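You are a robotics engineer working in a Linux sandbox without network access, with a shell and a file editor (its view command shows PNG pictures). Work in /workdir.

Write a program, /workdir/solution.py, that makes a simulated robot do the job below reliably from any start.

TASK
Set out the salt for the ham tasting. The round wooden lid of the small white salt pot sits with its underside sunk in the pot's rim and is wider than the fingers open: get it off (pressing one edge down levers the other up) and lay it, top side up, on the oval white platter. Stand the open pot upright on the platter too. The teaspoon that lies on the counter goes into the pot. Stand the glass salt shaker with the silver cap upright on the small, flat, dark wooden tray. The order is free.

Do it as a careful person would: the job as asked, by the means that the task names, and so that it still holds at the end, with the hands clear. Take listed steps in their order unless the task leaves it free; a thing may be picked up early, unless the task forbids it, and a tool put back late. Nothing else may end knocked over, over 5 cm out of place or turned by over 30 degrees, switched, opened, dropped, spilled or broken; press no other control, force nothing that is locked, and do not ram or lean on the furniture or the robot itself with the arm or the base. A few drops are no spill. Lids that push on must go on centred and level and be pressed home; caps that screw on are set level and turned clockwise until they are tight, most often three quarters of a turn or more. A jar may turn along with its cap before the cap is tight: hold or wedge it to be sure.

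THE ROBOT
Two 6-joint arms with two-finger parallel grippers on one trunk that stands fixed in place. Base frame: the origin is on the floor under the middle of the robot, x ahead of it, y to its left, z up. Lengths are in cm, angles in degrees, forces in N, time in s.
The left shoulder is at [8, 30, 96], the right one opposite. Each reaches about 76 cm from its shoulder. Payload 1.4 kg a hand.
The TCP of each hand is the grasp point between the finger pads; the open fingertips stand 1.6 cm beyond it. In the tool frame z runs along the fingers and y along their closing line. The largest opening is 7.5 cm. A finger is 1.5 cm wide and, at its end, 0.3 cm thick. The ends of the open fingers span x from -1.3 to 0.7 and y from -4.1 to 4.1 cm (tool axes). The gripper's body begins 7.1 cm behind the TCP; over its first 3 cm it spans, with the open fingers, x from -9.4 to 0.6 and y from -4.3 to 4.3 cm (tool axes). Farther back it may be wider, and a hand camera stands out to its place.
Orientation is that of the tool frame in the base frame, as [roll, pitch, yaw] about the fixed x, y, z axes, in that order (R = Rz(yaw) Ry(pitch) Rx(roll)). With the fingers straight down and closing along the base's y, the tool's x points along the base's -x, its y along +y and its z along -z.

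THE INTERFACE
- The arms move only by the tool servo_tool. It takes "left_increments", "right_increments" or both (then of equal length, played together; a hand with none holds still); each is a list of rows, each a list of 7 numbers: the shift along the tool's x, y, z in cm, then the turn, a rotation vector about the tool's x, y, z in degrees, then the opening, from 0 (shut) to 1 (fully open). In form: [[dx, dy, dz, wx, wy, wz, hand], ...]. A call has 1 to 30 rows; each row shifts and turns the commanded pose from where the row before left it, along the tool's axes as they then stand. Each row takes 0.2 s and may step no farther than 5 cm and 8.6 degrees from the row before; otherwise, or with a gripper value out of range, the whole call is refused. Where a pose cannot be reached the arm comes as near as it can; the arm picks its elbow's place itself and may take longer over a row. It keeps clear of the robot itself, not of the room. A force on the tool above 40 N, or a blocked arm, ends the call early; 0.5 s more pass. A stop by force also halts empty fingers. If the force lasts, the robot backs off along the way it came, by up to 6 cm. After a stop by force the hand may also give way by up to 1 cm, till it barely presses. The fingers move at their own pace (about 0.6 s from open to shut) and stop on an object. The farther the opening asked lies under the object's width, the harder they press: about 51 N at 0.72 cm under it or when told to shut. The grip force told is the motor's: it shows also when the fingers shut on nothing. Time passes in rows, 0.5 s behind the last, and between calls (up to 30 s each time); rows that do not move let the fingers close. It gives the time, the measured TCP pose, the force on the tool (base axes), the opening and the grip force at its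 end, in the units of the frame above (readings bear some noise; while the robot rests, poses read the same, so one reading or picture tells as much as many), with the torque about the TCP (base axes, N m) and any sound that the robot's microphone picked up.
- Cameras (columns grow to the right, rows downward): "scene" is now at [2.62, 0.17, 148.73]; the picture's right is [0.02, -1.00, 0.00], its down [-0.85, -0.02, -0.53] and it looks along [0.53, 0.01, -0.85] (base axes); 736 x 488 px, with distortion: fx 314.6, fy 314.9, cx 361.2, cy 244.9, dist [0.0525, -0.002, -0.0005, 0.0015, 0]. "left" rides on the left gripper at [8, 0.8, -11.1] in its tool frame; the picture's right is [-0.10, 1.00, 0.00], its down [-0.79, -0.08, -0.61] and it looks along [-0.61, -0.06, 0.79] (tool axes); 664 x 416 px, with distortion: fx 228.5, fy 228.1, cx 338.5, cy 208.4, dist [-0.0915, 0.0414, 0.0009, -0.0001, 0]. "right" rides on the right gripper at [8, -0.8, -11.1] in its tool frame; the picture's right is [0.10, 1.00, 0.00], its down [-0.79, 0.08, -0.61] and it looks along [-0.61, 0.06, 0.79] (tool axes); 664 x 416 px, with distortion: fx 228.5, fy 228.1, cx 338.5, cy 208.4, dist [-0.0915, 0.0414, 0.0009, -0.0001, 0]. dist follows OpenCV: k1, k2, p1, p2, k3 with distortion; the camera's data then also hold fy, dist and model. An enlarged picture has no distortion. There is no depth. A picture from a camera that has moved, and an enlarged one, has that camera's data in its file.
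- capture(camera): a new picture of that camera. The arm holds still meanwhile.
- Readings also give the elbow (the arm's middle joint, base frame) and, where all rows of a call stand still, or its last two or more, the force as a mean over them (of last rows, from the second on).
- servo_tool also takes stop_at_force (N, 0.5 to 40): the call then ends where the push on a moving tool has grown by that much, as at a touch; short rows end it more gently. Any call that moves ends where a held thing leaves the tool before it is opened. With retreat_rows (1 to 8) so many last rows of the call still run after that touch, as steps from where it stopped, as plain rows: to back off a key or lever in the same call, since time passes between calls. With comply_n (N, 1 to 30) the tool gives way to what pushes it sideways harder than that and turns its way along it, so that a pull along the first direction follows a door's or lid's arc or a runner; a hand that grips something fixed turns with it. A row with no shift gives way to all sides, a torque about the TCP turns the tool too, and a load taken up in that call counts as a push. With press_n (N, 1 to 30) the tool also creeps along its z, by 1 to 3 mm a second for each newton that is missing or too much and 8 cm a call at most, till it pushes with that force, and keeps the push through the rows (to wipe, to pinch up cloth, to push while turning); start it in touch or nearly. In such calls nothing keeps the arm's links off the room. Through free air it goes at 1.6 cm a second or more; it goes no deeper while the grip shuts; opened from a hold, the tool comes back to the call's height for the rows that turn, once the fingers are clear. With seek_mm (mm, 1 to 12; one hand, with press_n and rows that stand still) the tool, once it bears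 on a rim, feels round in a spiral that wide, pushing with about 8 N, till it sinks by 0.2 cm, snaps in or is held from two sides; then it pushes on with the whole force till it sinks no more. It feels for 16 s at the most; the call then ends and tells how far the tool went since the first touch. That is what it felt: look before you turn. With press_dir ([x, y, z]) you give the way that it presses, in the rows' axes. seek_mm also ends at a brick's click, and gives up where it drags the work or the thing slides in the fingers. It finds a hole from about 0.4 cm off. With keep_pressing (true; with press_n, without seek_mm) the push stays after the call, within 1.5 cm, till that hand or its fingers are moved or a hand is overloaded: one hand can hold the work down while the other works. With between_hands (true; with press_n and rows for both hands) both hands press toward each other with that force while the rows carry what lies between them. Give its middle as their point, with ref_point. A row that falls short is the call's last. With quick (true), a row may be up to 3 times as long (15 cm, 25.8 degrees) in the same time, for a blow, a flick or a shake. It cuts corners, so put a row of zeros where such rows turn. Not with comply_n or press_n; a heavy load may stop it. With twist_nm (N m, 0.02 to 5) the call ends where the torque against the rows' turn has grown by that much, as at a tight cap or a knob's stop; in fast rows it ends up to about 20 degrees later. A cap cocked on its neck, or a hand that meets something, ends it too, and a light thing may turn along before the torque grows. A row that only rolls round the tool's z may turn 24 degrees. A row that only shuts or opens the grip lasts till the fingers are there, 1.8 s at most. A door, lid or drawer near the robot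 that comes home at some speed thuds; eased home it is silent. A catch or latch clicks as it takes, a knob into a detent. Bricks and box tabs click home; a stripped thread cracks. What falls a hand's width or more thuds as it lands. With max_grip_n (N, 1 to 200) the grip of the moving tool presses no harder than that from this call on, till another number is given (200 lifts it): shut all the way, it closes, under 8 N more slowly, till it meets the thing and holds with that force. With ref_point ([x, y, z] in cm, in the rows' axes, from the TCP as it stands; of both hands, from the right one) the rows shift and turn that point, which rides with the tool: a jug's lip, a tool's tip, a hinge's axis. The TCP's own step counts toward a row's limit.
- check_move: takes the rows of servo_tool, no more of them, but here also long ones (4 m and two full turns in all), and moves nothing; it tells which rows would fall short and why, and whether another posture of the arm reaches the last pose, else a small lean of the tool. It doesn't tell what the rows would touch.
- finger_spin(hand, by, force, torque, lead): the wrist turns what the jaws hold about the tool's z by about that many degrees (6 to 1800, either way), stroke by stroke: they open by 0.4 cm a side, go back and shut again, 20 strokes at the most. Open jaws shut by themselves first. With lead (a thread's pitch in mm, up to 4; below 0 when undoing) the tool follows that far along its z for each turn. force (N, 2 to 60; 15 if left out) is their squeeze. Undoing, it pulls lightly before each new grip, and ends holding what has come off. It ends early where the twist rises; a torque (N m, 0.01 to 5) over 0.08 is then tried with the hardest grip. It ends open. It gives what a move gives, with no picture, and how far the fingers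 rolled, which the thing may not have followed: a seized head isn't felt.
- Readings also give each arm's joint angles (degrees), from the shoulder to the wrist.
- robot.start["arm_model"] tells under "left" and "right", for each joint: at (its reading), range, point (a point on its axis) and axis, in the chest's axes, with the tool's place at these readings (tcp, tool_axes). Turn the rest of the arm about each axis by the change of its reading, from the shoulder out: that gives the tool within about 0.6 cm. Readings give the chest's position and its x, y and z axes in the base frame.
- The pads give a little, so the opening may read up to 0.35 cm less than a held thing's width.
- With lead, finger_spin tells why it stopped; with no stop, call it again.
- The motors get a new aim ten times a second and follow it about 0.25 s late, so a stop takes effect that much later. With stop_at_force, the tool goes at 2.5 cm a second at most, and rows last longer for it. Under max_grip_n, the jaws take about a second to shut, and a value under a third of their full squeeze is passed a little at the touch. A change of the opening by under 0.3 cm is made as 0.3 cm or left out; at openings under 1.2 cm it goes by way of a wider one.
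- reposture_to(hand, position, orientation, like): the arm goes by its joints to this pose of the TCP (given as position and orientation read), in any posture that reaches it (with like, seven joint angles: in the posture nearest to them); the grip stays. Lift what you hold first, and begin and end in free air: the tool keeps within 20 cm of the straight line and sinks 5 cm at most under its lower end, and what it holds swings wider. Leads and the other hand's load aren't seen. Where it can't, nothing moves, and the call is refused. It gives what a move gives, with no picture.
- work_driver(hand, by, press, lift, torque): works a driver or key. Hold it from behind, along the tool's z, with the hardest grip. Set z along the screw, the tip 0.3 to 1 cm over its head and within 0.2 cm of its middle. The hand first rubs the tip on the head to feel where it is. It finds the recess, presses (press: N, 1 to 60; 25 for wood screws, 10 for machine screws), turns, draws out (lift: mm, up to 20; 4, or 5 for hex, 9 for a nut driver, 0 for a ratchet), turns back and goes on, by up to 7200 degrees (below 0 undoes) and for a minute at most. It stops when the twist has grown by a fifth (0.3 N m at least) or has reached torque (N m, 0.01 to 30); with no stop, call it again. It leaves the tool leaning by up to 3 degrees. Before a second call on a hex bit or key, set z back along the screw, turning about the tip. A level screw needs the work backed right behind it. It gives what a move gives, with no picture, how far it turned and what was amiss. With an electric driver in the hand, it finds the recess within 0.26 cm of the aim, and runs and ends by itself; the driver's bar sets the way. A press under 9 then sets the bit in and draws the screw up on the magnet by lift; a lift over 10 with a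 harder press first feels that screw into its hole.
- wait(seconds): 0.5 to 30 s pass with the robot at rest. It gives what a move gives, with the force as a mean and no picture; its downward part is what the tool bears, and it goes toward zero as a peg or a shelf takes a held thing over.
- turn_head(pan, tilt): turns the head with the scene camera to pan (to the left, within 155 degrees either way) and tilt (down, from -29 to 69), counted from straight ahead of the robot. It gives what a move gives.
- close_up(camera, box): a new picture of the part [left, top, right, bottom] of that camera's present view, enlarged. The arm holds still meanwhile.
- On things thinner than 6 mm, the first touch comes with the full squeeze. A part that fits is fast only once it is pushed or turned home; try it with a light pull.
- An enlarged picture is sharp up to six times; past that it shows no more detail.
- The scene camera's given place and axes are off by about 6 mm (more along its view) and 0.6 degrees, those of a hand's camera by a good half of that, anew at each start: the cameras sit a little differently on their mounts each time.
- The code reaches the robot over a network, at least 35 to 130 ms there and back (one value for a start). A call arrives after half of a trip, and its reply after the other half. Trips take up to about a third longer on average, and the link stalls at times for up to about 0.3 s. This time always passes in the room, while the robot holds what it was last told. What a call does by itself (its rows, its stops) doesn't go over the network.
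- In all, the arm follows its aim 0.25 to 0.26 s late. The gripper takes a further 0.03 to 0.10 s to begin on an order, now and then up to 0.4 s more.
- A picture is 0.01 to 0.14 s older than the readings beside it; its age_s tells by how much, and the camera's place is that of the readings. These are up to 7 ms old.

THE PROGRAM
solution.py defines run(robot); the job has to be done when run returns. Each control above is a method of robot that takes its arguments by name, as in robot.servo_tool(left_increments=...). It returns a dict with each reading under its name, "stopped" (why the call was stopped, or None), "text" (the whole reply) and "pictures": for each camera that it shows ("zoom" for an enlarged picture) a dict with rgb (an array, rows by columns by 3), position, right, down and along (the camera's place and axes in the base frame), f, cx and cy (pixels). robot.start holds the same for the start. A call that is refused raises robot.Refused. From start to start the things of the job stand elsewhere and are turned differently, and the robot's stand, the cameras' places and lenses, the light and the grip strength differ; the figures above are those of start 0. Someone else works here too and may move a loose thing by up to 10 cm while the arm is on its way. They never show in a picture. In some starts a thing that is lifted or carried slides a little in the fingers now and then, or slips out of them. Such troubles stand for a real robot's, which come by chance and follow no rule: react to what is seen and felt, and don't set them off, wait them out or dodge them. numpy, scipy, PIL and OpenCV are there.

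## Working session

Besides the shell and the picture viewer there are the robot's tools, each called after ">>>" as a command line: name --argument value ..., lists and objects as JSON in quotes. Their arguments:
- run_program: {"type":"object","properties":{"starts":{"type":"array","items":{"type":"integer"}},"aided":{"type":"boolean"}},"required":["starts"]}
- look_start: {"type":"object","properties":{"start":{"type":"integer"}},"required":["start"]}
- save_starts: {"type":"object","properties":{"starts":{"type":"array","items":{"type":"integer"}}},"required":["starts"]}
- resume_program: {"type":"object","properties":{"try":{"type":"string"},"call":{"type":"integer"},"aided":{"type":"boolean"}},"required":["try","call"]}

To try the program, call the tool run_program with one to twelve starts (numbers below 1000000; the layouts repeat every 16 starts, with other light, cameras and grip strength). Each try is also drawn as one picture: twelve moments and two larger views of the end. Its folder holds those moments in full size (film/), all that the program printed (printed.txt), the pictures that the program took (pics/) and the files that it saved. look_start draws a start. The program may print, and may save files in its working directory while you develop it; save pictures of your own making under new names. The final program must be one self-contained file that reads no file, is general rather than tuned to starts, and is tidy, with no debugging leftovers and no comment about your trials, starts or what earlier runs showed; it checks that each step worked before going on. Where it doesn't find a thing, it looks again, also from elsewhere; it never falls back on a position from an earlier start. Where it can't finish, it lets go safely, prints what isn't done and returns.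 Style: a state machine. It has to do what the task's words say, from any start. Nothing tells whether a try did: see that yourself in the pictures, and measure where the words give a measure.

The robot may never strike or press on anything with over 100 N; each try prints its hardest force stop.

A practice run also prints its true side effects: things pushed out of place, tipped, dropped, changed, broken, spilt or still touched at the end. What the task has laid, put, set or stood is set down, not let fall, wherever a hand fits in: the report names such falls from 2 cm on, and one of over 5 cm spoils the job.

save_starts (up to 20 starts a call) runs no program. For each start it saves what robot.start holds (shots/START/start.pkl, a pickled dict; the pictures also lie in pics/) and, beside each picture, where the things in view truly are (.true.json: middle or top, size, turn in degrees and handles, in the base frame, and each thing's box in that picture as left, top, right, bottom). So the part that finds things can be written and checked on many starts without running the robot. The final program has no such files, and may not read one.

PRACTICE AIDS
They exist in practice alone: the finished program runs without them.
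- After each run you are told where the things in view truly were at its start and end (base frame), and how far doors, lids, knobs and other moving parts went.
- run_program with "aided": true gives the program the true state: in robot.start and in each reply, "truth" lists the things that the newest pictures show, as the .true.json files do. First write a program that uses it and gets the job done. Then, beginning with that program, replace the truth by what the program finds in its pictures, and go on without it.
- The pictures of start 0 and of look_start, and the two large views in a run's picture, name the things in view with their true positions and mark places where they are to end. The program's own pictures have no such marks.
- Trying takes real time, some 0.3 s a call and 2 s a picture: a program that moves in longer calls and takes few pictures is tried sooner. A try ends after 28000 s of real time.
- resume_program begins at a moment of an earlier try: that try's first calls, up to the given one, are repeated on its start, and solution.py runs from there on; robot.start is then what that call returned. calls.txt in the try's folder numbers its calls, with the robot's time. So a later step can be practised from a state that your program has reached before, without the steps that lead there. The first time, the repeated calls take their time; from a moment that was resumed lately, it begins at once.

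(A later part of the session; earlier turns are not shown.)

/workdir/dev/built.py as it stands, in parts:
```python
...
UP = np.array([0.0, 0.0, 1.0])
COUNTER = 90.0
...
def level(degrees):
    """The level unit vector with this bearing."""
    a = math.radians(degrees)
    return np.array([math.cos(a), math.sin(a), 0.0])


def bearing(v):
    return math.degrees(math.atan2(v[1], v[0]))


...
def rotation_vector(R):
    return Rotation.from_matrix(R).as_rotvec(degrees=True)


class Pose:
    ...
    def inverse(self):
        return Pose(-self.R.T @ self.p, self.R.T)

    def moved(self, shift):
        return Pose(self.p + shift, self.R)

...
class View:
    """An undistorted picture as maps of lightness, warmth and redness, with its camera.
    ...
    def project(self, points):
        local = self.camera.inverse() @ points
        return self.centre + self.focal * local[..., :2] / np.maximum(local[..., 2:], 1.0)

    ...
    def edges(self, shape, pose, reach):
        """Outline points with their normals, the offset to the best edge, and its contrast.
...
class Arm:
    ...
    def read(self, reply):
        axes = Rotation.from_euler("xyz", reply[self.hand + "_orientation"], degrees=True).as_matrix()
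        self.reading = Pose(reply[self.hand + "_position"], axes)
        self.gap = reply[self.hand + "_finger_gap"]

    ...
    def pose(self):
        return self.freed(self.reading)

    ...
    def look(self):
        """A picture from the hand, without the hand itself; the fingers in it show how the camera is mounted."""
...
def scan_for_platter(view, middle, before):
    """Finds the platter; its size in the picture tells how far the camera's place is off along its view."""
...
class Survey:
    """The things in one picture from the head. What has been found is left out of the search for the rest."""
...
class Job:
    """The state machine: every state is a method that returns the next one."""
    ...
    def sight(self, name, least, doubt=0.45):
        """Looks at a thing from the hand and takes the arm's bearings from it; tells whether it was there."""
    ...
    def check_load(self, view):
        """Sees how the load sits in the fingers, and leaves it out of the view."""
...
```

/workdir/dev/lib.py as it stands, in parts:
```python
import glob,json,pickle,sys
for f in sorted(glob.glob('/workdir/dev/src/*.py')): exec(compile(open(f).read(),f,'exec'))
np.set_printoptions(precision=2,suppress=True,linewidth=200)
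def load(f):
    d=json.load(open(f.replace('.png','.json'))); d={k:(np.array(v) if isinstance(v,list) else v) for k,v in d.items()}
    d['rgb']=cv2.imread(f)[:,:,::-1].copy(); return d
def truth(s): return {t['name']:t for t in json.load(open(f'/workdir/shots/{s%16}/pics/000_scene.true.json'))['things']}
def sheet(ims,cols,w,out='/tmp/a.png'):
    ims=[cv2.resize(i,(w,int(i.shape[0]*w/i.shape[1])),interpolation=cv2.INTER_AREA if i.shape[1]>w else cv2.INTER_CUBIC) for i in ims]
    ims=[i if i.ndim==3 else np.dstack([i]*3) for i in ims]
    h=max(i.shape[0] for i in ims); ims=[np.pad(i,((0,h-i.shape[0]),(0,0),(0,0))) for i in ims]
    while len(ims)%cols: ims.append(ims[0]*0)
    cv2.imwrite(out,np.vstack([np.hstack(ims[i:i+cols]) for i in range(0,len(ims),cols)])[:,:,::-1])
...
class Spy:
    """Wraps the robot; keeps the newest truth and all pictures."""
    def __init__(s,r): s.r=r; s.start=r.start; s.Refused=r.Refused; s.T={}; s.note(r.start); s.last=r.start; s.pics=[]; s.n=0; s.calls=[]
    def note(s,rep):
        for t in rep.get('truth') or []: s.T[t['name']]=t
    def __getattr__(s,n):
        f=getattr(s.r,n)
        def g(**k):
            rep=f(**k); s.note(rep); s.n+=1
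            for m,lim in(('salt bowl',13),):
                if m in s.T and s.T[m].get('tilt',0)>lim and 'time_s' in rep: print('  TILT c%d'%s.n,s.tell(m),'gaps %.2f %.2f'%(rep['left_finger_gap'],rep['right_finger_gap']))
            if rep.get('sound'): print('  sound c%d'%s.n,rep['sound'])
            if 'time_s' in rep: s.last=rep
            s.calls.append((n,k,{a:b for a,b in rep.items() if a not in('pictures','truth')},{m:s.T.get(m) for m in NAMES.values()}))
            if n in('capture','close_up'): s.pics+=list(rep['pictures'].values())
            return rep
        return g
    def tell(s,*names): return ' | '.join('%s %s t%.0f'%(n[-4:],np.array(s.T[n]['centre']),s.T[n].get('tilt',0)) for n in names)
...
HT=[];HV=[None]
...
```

View /tmp/a.png

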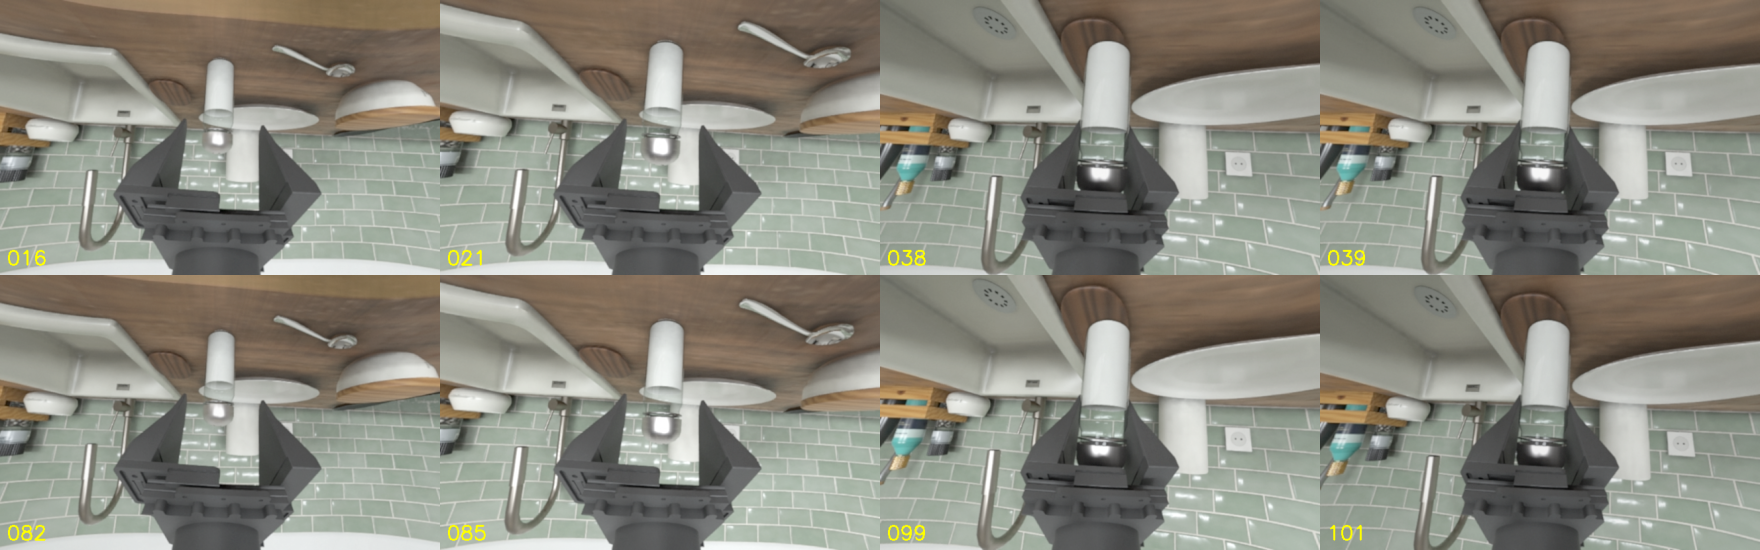

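View /tmp/b.png

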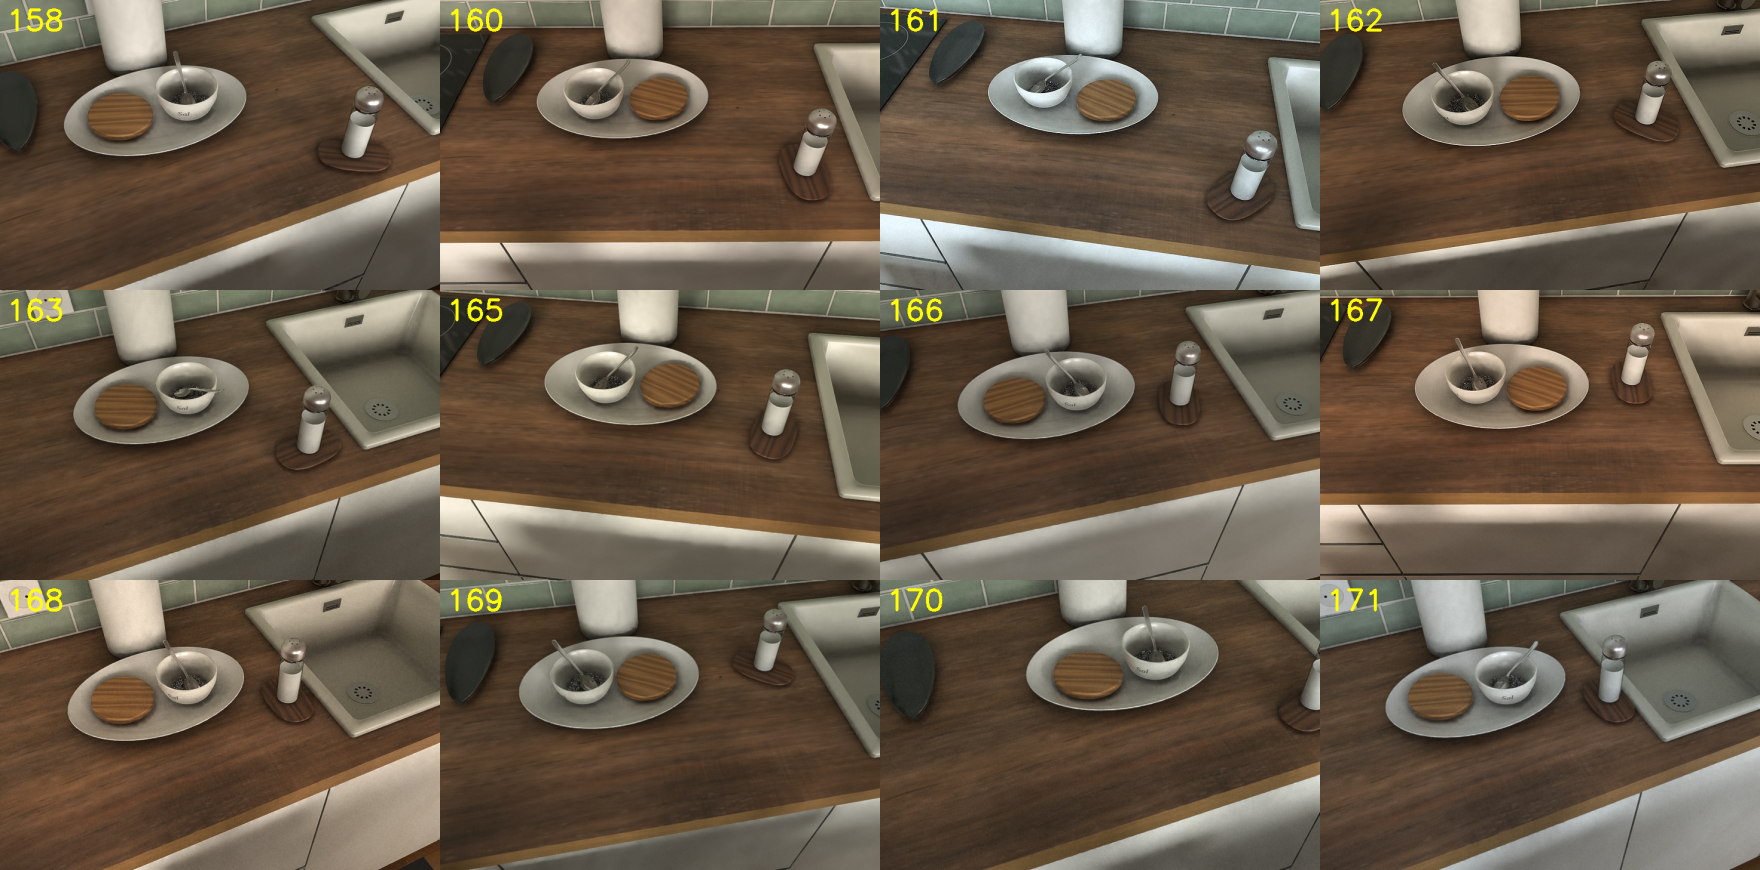

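```bash
cd /workdir/dev; cat > /tmp/m5.py <<'EOF'
import sys; sys.path.insert(0,'/workdir/dev')
from lib import *
import lib
P='/workdir/runs/047_start171/pics/'
st=pickle.load(open('/workdir/shots/0/start.pkl','rb'))
class Fake:
    start=st
    def capture(s,camera): return {'pictures':{camera:s.pic}}
r=Fake(); job=Job(r); arm=job.arm=job.arms['right']
mount=arm.reading.inverse()@View(st['pictures']['right']).camera
def at(n,gap):
    r.pic=load(P+n+'_right.png'); arm.reading=View(r.pic).camera@mount.inverse(); arm.gap=arm.opening=gap
ims=[]
def tr(tag,name,view,shape,seen,share,known,job):
    print(tag,name,'%.2f'%share,seen.p-known.p,rotation_vector(seen.R@known.R.T).round())
    if name=='tray':
        im=np.clip(255*(view.rgb/255)**.7,0,255).astype(np.uint8); im[view.usable<.5]//=2
        pts,nn,off,c=view.edges(shape,seen,4); print(len(pts))
        im=cv2.resize(im[:160,230:430],None,fx=4,fy=4,interpolation=cv2.INTER_CUBIC)
        for q,o,k in zip(view.project(seen@pts),off,c): cv2.circle(im,(int((q[0]-229.5)*4),int((q[1]+.5)*4)),3,(0,255,0) if abs(o)<1.6 and k>.4 else (255,0,0),-1)
        ims.append(im)
lib.trace=tr
at('008',7.5); arm.look()
for z,a,b,h,t in(('013','016','021','031','039'),('079','082','085','094','101')):
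    job.holding=None; arm.offset,arm.skew=np.zeros(3),np.eye(3)
    job.things=Survey(View(load(P+z+'_zoom.png'),85),np.array([57.5,-25.5,90]),{}).things
    print({n:(p.p,round(bearing(p.R[:,0]))) for n,p in job.things.items()})
    at(a,7.5); job.sight('shaker',.52,1.0); at(b,7.5); job.sight('shaker',.52,.35); print('offset',arm.offset,rotation_vector(arm.skew))
    job.holding=job.task='shaker'; at(h,4.3); job.held=arm.pose.inverse()@job.things['shaker'].moved(1.8*UP); job.check_load(arm.look())
    o,k=arm.offset,arm.skew
    for doubt in(.45,1.0):
        arm.offset,arm.skew=o,k; at(t,4.3); job.sight('tray',.6,doubt)
sheet(ims,2,700)
EOF
python /tmp/m5.py
```

```text
{'shaker': (array([ 46.14, -29.34,  90.  ]), 0), 'pot': (array([49.74, -0.41, 90.  ]), 0), 'spoon': (array([ 42.85, -16.3 ,  90.  ]), 76), 'platter': (array([ 68.88, -17.37,  90.  ]), 89), 'tray': (array([ 57.25, -39.69,  90.  ]), 7), 'lid': (array([49.74, -0.41, 95.6 ]), 0)}
sight shaker 0.68 [ 1.09 -0.87  1.7 ] [-1. -2. -1.]
sight shaker 0.72 [ 0.07 -0.21 -0.18] [-0.  0. -0.]
offset [ 0.84 -0.61  1.28] [ 1.86 -1.48 -0.65]
held shaker 0.91 [ 0.53 -0.04 -0.28] [ 0.  3. -0.]
held shaker 0.85 [ 0.08  0.1  -0.09] [ 1. -1. -1.]
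sight tray 0.92 [ 0.17 -0.24  0.1 ] [-0. -0. -0.]
65
held shaker 0.85 [ 0.04  0.04 -0.03] [ 0. -1. -0.]
sight tray 0.91 [ 0.21 -0.26  0.05] [ 0. -0. -1.]
66
{'shaker': (array([ 46.32, -29.29,  90.  ]), 0), 'pot': (array([49.74, -0.41, 90.  ]), 0), 'spoon': (array([ 42.84, -16.3 ,  90.  ]), 76), 'platter': (array([ 68.88, -17.38,  90.  ]), 89), 'tray': (array([ 57.5 , -39.22,  90.  ]), 173), 'lid': (array([49.74, -0.41, 95.6 ]), 0)}
sight shaker 0.68 [ 1.26 -0.88  1.63] [-2. -2. -1.]
sight shaker 0.72 [-0.03 -0.1  -0.1 ] [-0.  0. -0.]
offset [ 0.82 -0.49  1.25] [ 1.8  -1.77 -0.84]
held shaker 0.92 [ 0.51 -0.13 -0.36] [ 0.  3. -0.]
held shaker 0.87 [ 0.08  0.08 -0.1 ] [ 1. -1. -1.]
sight tray 0.91 [-0.03 -1.65  0.1 ] [-2. -0. -1.]
67
held shaker 0.89 [ 0.04  0.03 -0.04] [ 0. -1. -0.]
sight tray 0.91 [ 0.18 -1.74 -0.14] [-3.  0. -0.]
67
```

View /tmp/a.png

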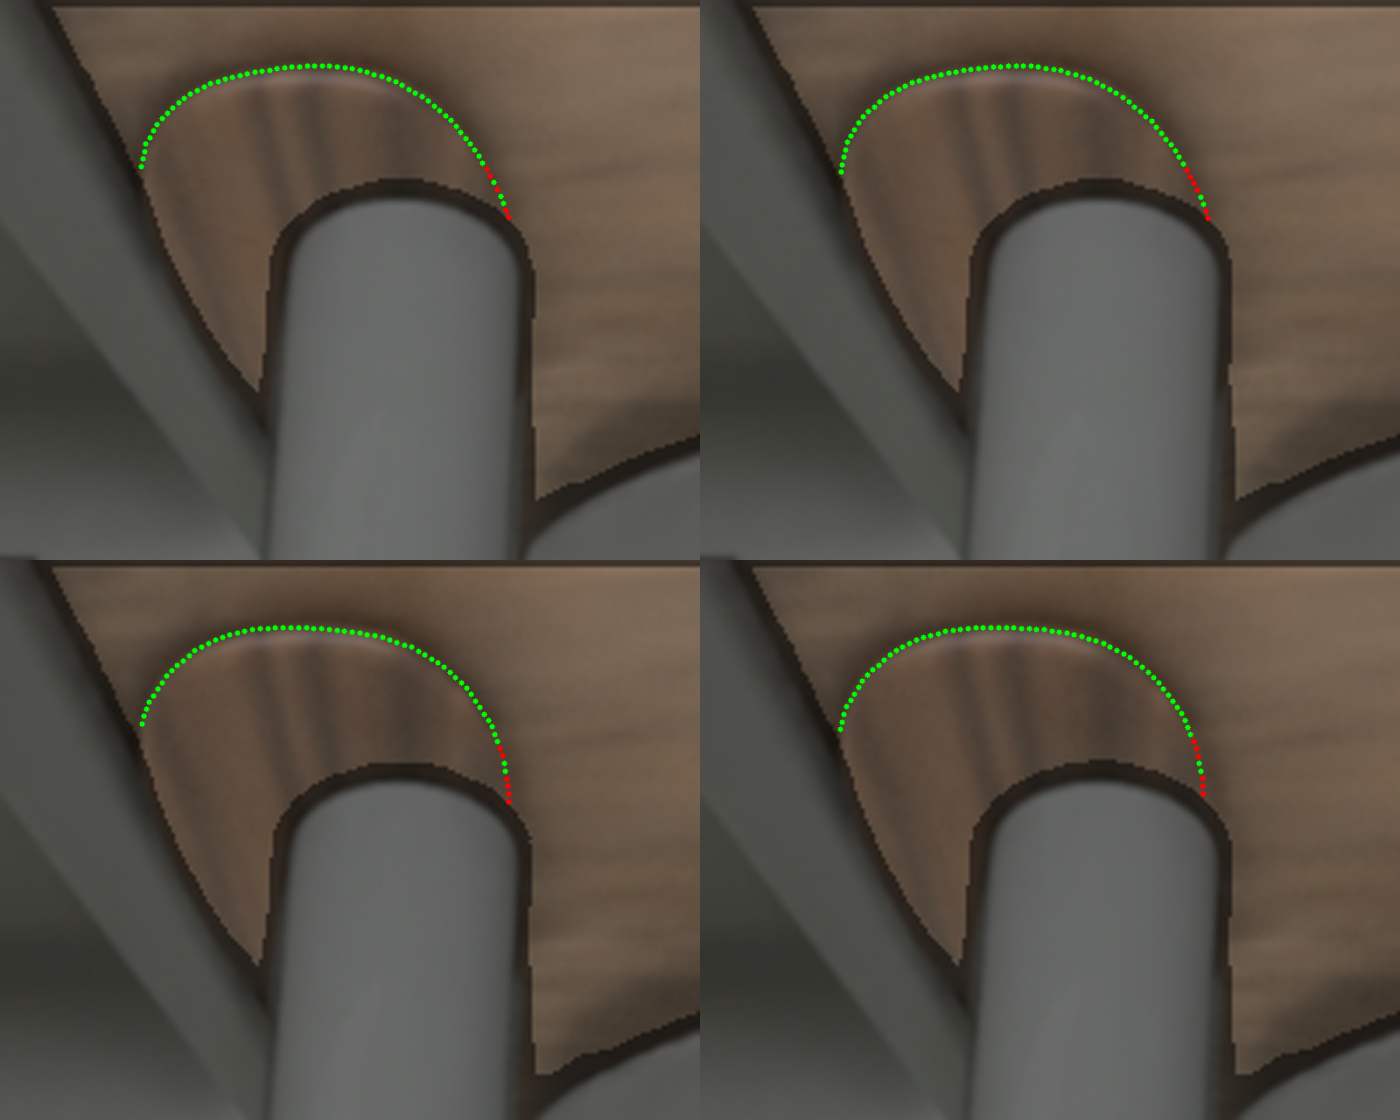

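```bash
cd /workdir/dev; python - <<'EOF'
s=open('/tmp/m5.py').read()
s=s.replace("job.things=Survey(View(load(P+z+'_zoom.png'),85),np.array([57.5,-25.5,90]),{}).things",
"pl=job.things.get('platter') or scan_for_platter(View(load(P+'010_scene.png'),85),62*level(0)+COUNTER*UP,None); HT.clear(); job.things=Survey(View(load(P+z+'_zoom.png'),85),pl.p+[-12,-8,0],job.things).things; print([(h[0],round(h[3],2)) for h in HT])")
s=s.replace("job.check_load(arm.look())\n    o,k","job.check_load(arm.look())\n    for n in {'013':('033','035','038'),'079':('097','099')}[z]: at(n,4.3); job.check_load(arm.look())\n    o,k")
open('/tmp/m6.py','w').write(s)
EOF
python /tmp/m6.py; sed -n 20,50p ../runs/047_start171/calls.txt | tr '\n' ';'
```

```text
[('platter', np.float64(1.0)), ('shaker', np.float64(0.97)), ('pot', np.float64(0.87)), ('spoon', np.float64(0.97)), ('tray', np.float64(0.62))]
{'shaker': (array([ 46.14, -29.34,  90.  ]), 0), 'pot': (array([49.72, -0.4 , 90.  ]), 0), 'spoon': (array([ 42.86, -16.3 ,  90.  ]), 76), 'platter': (array([ 68.88, -17.37,  90.  ]), 89), 'tray': (array([ 57.04, -39.11,  90.  ]), 21), 'lid': (array([49.72, -0.4 , 95.6 ]), 0)}
sight shaker 0.68 [ 1.09 -0.87  1.7 ] [-1. -2. -1.]
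sight shaker 0.72 [ 0.07 -0.21 -0.18] [-0.  0. -0.]
offset [ 0.84 -0.61  1.28] [ 1.86 -1.49 -0.65]
held shaker 0.91 [ 0.53 -0.04 -0.28] [ 0.  3. -0.]
held shaker 0.94 [ 0.06 -0.01 -0.05] [-0. -1. -0.]
held shaker 0.85 [ 0.04 -0.02 -0.04] [-0. -0.  0.]
held shaker 0.84 [ 0.02  0.1  -0.04] [ 1. -0. -1.]
held shaker 0.88 [ 0.02  0.06 -0.02] [ 0. -0. -0.]
sight tray 0.54 [ 0.13 -0.14  0.2 ] [ 0. -0. -0.]
103
held shaker 0.87 [ 0.02  0.02 -0.01] [ 0. -0. -0.]
sight tray 0.55 [ 0.15 -0.13  0.24] [ 2. -1. -1.]
104
[('platter', np.float64(1.0)), ('shaker', np.float64(0.97)), ('pot', np.float64(0.86)), ('spoon', np.float64(0.96)), ('tray', np.float64(0.67))]
{'shaker': (array([ 46.33, -29.29,  90.  ]), 0), 'pot': (array([49.74, -0.41, 90.  ]), 0), 'spoon': (array([ 42.85, -16.29,  90.  ]), 76), 'platter': (array([ 68.88, -17.38,  90.  ]), 89), 'tray': (array([ 57.54, -39.22,  90.  ]), 172), 'lid': (array([49.74, -0.41, 95.6 ]), 0)}
sight shaker 0.68 [ 1.24 -0.87  1.63] [-2. -2. -1.]
sight shaker 0.72 [-0.03 -0.1  -0.1 ] [-0.  0. -0.]
offset [ 0.81 -0.48  1.25] [ 1.81 -1.77 -0.84]
held shaker 0.92 [ 0.51 -0.13 -0.36] [ 0.  3. -0.]
held shaker 0.76 [ 0.07 -0.04 -0.07] [-0. -1.  0.]
held shaker 0.74 [ 0.03  0.12 -0.06] [ 1. -0. -1.]
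held shaker 0.85 [ 0.08  0.09 -0.3 ] [ 1. -1. -1.]
sight tray 0.91 [-0.05 -1.71  0.09] [-2. -0. -1.]
68
held shaker 0.84 [ 0.07  0.01 -0.06] [ 0. -1. -0.]
sight tray 0.90 [ 0.15 -1.8  -0.15] [-3.  0. -0.]
67
20 39.6 s servo_tool;21 40.4 s servo_tool;22 41.2 s servo_tool;23 43.4 s servo_tool;24 44.9 s servo_tool;25 45.9 s servo_tool;26 46.0 s capture;27 47.6 s servo_tool;28 47.6 s capture;29 49.1 s servo_tool;30 49.1 s capture;31 50.5 s servo_tool;32 50.6 s capture;33 50.7 s capture;34 52.6 s servo_tool;35 53.4 s servo_tool;36 53.4 s capture;37 54.9 s servo_tool;38 54.9 s capture;39 56.2 s servo_tool;40 56.2 s capture;41 56.4 s close_up;42 67.2 s turn_head;43 67.3 s capture;44 67.4 s close_up;45 79.1 s turn_head;46 79.2 s capture;47 79.3 s close_up;48 92.2 s servo_tool;49 92.2 s capture;50 93.1 s servo_tool;
```

View /workdir/runs/047_start171/pics/013_zoom.png

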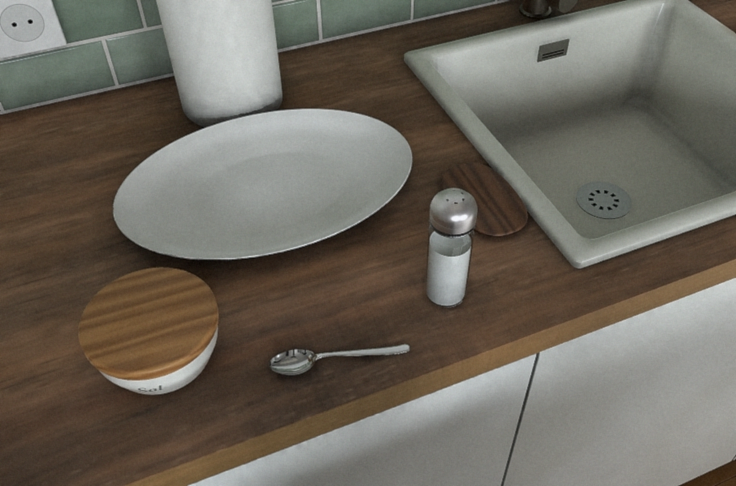

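```bash
cd /workdir/dev; nproc; cat > /tmp/m7.py <<'EOF'
import os; os.environ['OMP_NUM_THREADS']='1'; os.environ['OPENBLAS_NUM_THREADS']='1'
import sys; sys.path.insert(0,'/workdir/dev')
from lib import *
from multiprocessing import Pool
cv2.setNumThreads(1)
def one(d):
    s=int(d.split('start')[1]); T=truth(s)
    z=sorted(glob.glob(d+'/pics/*_zoom.png'))[0]; w=[f for f in sorted(glob.glob(d+'/pics/*_scene.png')) if '000_' not in f][0]
    pl=scan_for_platter(View(load(w),85),62*level(0)+COUNTER*UP,None); HT.clear()
    if pl is None: return s,None
    th=Survey(View(load(z),85),pl.p+[-12,-8,0],{}).things
    q=[h for h in HT if h[0]=='tray'][0]
    t=T.get('mill tray')
    if t is None: return s,'%.2f (no truth)'%q[3]
    return s,'%.2f err %.1f yaw %d'%(q[3],np.linalg.norm(q[2].p[:2]-t['centre'][:2]),(bearing(q[2].R[:,0])-t['yaw']+90)%180-90)
ds=[d for p in('033','040','045','046','047') for d in sorted(glob.glob(f'/workdir/runs/{p}_*'))]
with Pool(os.cpu_count()) as p: R=p.map(one,ds)
for l in range(16): print(l,' | '.join('%d: %s'%r for r in R if r[0]%16==l))
EOF
time timeout 560 python /tmp/m7.py
```

```text
2
0 112: 0.75 err 1.0 yaw 0 | 128: 0.93 err 2.2 yaw 0 | 144: 0.81 err 1.3 yaw 0 | 160: 0.84 err 2.8 yaw -1
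1 113: 0.86 err 0.9 yaw 0 | 129: 0.85 err 0.8 yaw 0 | 145: 0.87 err 0.6 yaw -1 | 161: 0.84 err 0.5 yaw 0
2 114: 0.71 err 0.9 yaw 0 | 130: 0.71 err 1.1 yaw 0 | 146: 0.81 err 1.1 yaw -2 | 162: 0.83 err 0.9 yaw 0
3 115: 0.81 err 0.4 yaw 0 | 131: 0.87 err 0.8 yaw 0 | 147: 0.73 err 0.8 yaw 0 | 163: 0.82 err 0.9 yaw 0
4 116: 0.78 err 0.9 yaw 0 | 132: 0.74 err 0.8 yaw 4
5 117: 0.83 err 0.8 yaw -1 | 133: 0.75 err 1.0 yaw 2 | 149: 0.70 err 1.6 yaw -1 | 165: 0.89 err 0.3 yaw 0
6 118: 0.83 err 2.0 yaw -3 | 134: 0.92 err 0.6 yaw 0 | 150: 0.74 err 0.6 yaw 0 | 166: 0.89 err 0.9 yaw 0
7 119: 0.85 err 1.2 yaw 0 | 135: 0.83 err 0.6 yaw 0 | 151: 0.90 err 1.4 yaw 0 | 167: 0.80 err 0.8 yaw 0
8 120: 0.95 err 0.3 yaw 0 | 136: 0.91 err 1.3 yaw 0 | 152: 0.81 err 0.9 yaw 0 | 168: 0.83 err 1.2 yaw -1
9 121: 0.78 err 0.8 yaw 0 | 137: 0.72 err 1.6 yaw 0 | 137: 0.77 err 0.8 yaw 2 | 153: 0.84 err 1.5 yaw -1 | 169: 0.83 err 0.3 yaw 1
10 122: 0.76 err 0.7 yaw 0 | 138: 0.93 err 0.4 yaw 0 | 154: 0.99 err 0.6 yaw 0 | 170: 0.89 err 1.4 yaw 0
11 123: 0.72 err 1.0 yaw -1 | 139: 0.68 err 0.8 yaw 0 | 155: 0.65 err 0.5 yaw 1 | 171: 0.62 err 1.8 yaw 20
12 124: 0.85 err 0.7 yaw 0 | 140: 0.88 err 0.4 yaw 0 | 156: 0.90 err 0.7 yaw 0
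13 125: 0.89 err 0.4 yaw 0 | 141: 0.82 err 0.5 yaw 0 | 157: 0.80 err 1.7 yaw 0
14 126: 0.86 err 0.1 yaw 0 | 142: 0.84 err 1.3 yaw -1 | 158: 0.79 err 2.2 yaw -2 | 158: 0.78 err 2.2 yaw -2
15 127: 0.81 err 0.8 yaw 0 | 143: 0.80 err 0.8 yaw 1 | 159: 0.83 err 0.3 yaw 0
real	6m35.633s
user	12m8.769s
sys	0m14.271s
```

View /workdir/runs/047_start170/film.png

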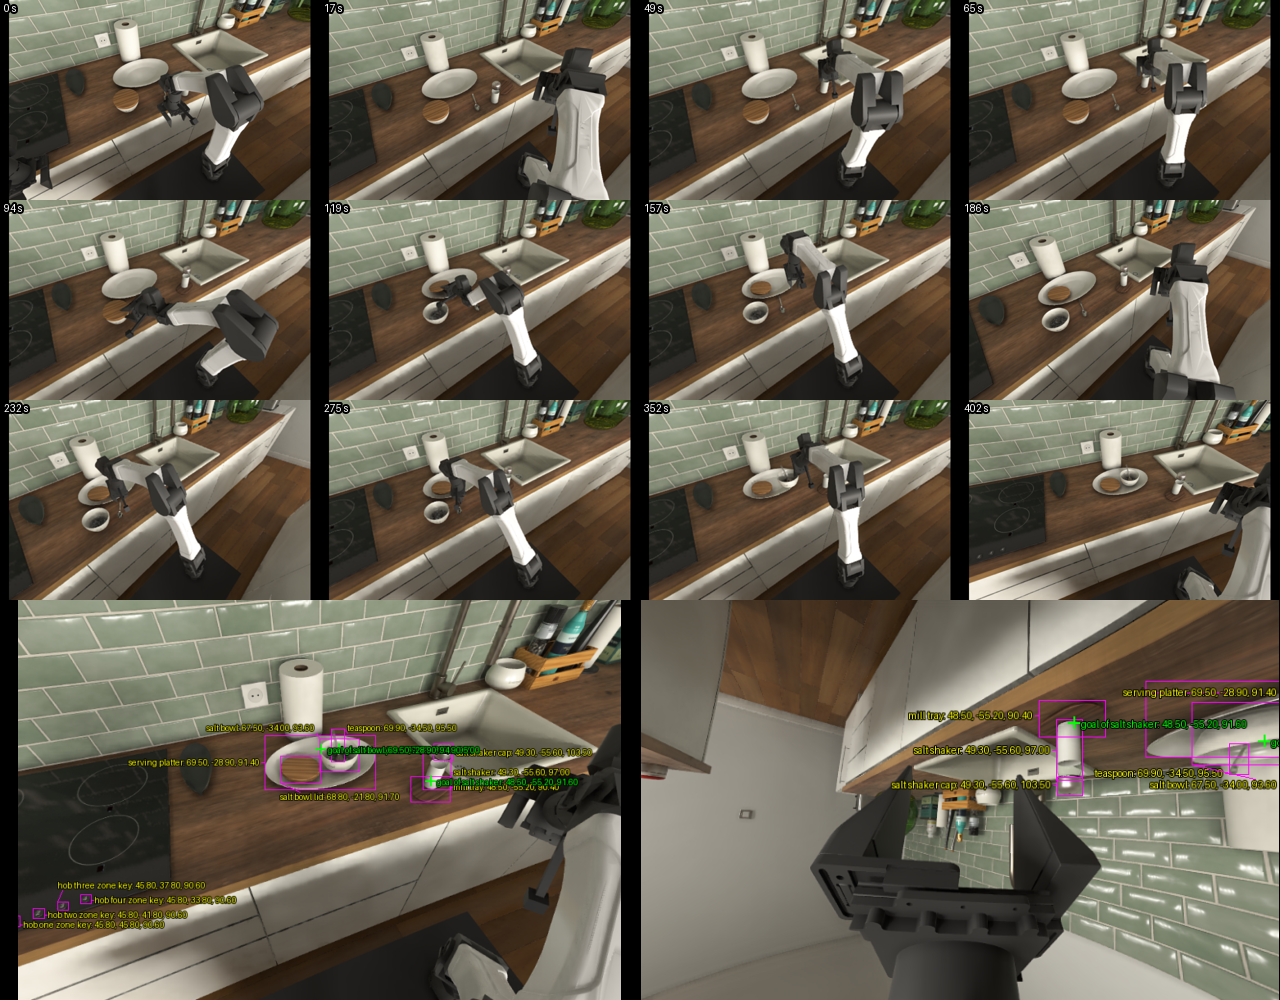

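```bash
cd /workdir; cmp solution.py runs/047_start171/solution.py && echo "identical to the tested file"; grep -nE "truth|pickle|open\(|imwrite|imread|/workdir|TODO|debug|trial|start [0-9]|sleep" solution.py; grep -n "print(" solution.py; grep -n "^import\|^from" solution.py; grep -nE "^\s*#|  # " solution.py | cut -c1-150; cd dev; python - <<'EOF'
from lib import *
ims=[]
for z in sorted(glob.glob('/workdir/runs/047_start170/pics/*_zoom.png')):
    im=cv2.imread(z)[:,:,::-1].copy(); cv2.putText(im,z[-12:-9],(10,50),0,1.6,(255,255,0),3); ims.append(im)
sheet(ims,5,360,'/tmp/b.png')
EOF
```

```text
identical to the tested file
1116:                print(f"{state.__name__}: {trouble}")
1280:        print("Not done: " + "; ".join(left) if left else "The salt is set out.")
7:import contextlib
8:import itertools
9:import math
11:import cv2
12:import numpy as np
13:from scipy.spatial.transform import Rotation
19:# ---------------------------------------------------------------- geometry
101:# ---------------------------------------------------------------- the things
103:# A tint weighs the steps of lightness, warmth, redness and lightness either way, from inside an outline to outside.
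131:# A shape is a list of convex parts (points, tint), the upper ones first. Its origin is the middle of its foot.
170:# ---------------------------------------------------------------- the arms
179:# Joints: swing, shoulder, elbow, wrist pitch, wrist yaw, wrist roll.
182:# Balls (x, y, z, radius) in the tool frame that cover a finger and the rest of the hand.
291:# ---------------------------------------------------------------- pictures
470:# ---------------------------------------------------------------- moving and looking with one arm
662:# ---------------------------------------------------------------- choosing grasps
667:# Grips on the spoon: place on the handle, opening, cost.
926:# ---------------------------------------------------------------- finding the things from the head
1088:# ---------------------------------------------------------------- the job
1092:SLIDES = {"shaker": 4.5, "pot": 1.5}  # how far these can slide down and still be held
1119:    # ------------------------------------------------------------ shared moves
1247:    # ------------------------------------------------------------ states
```

View /tmp/b.png

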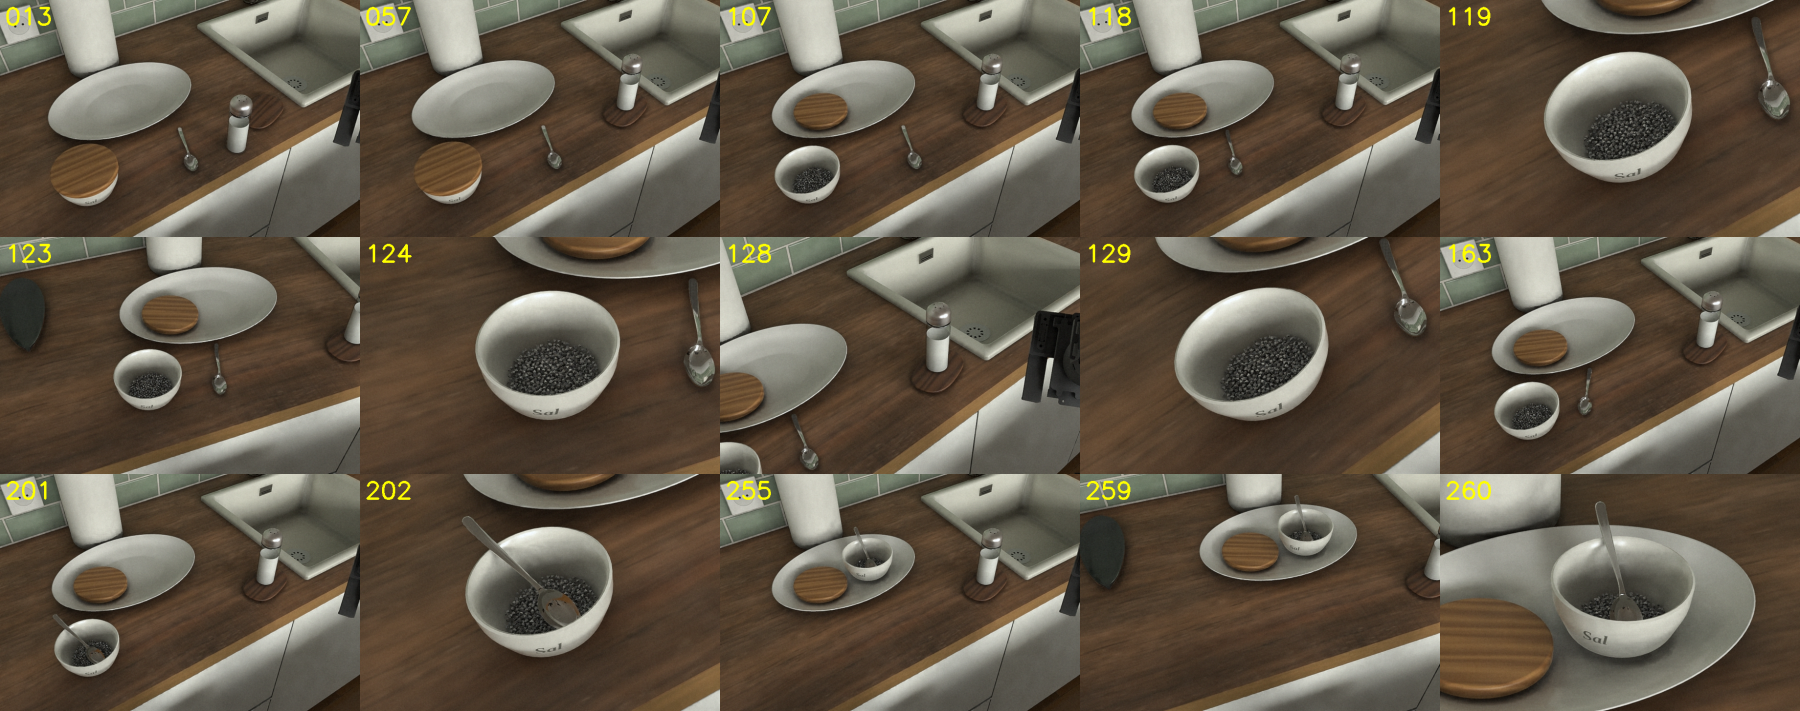

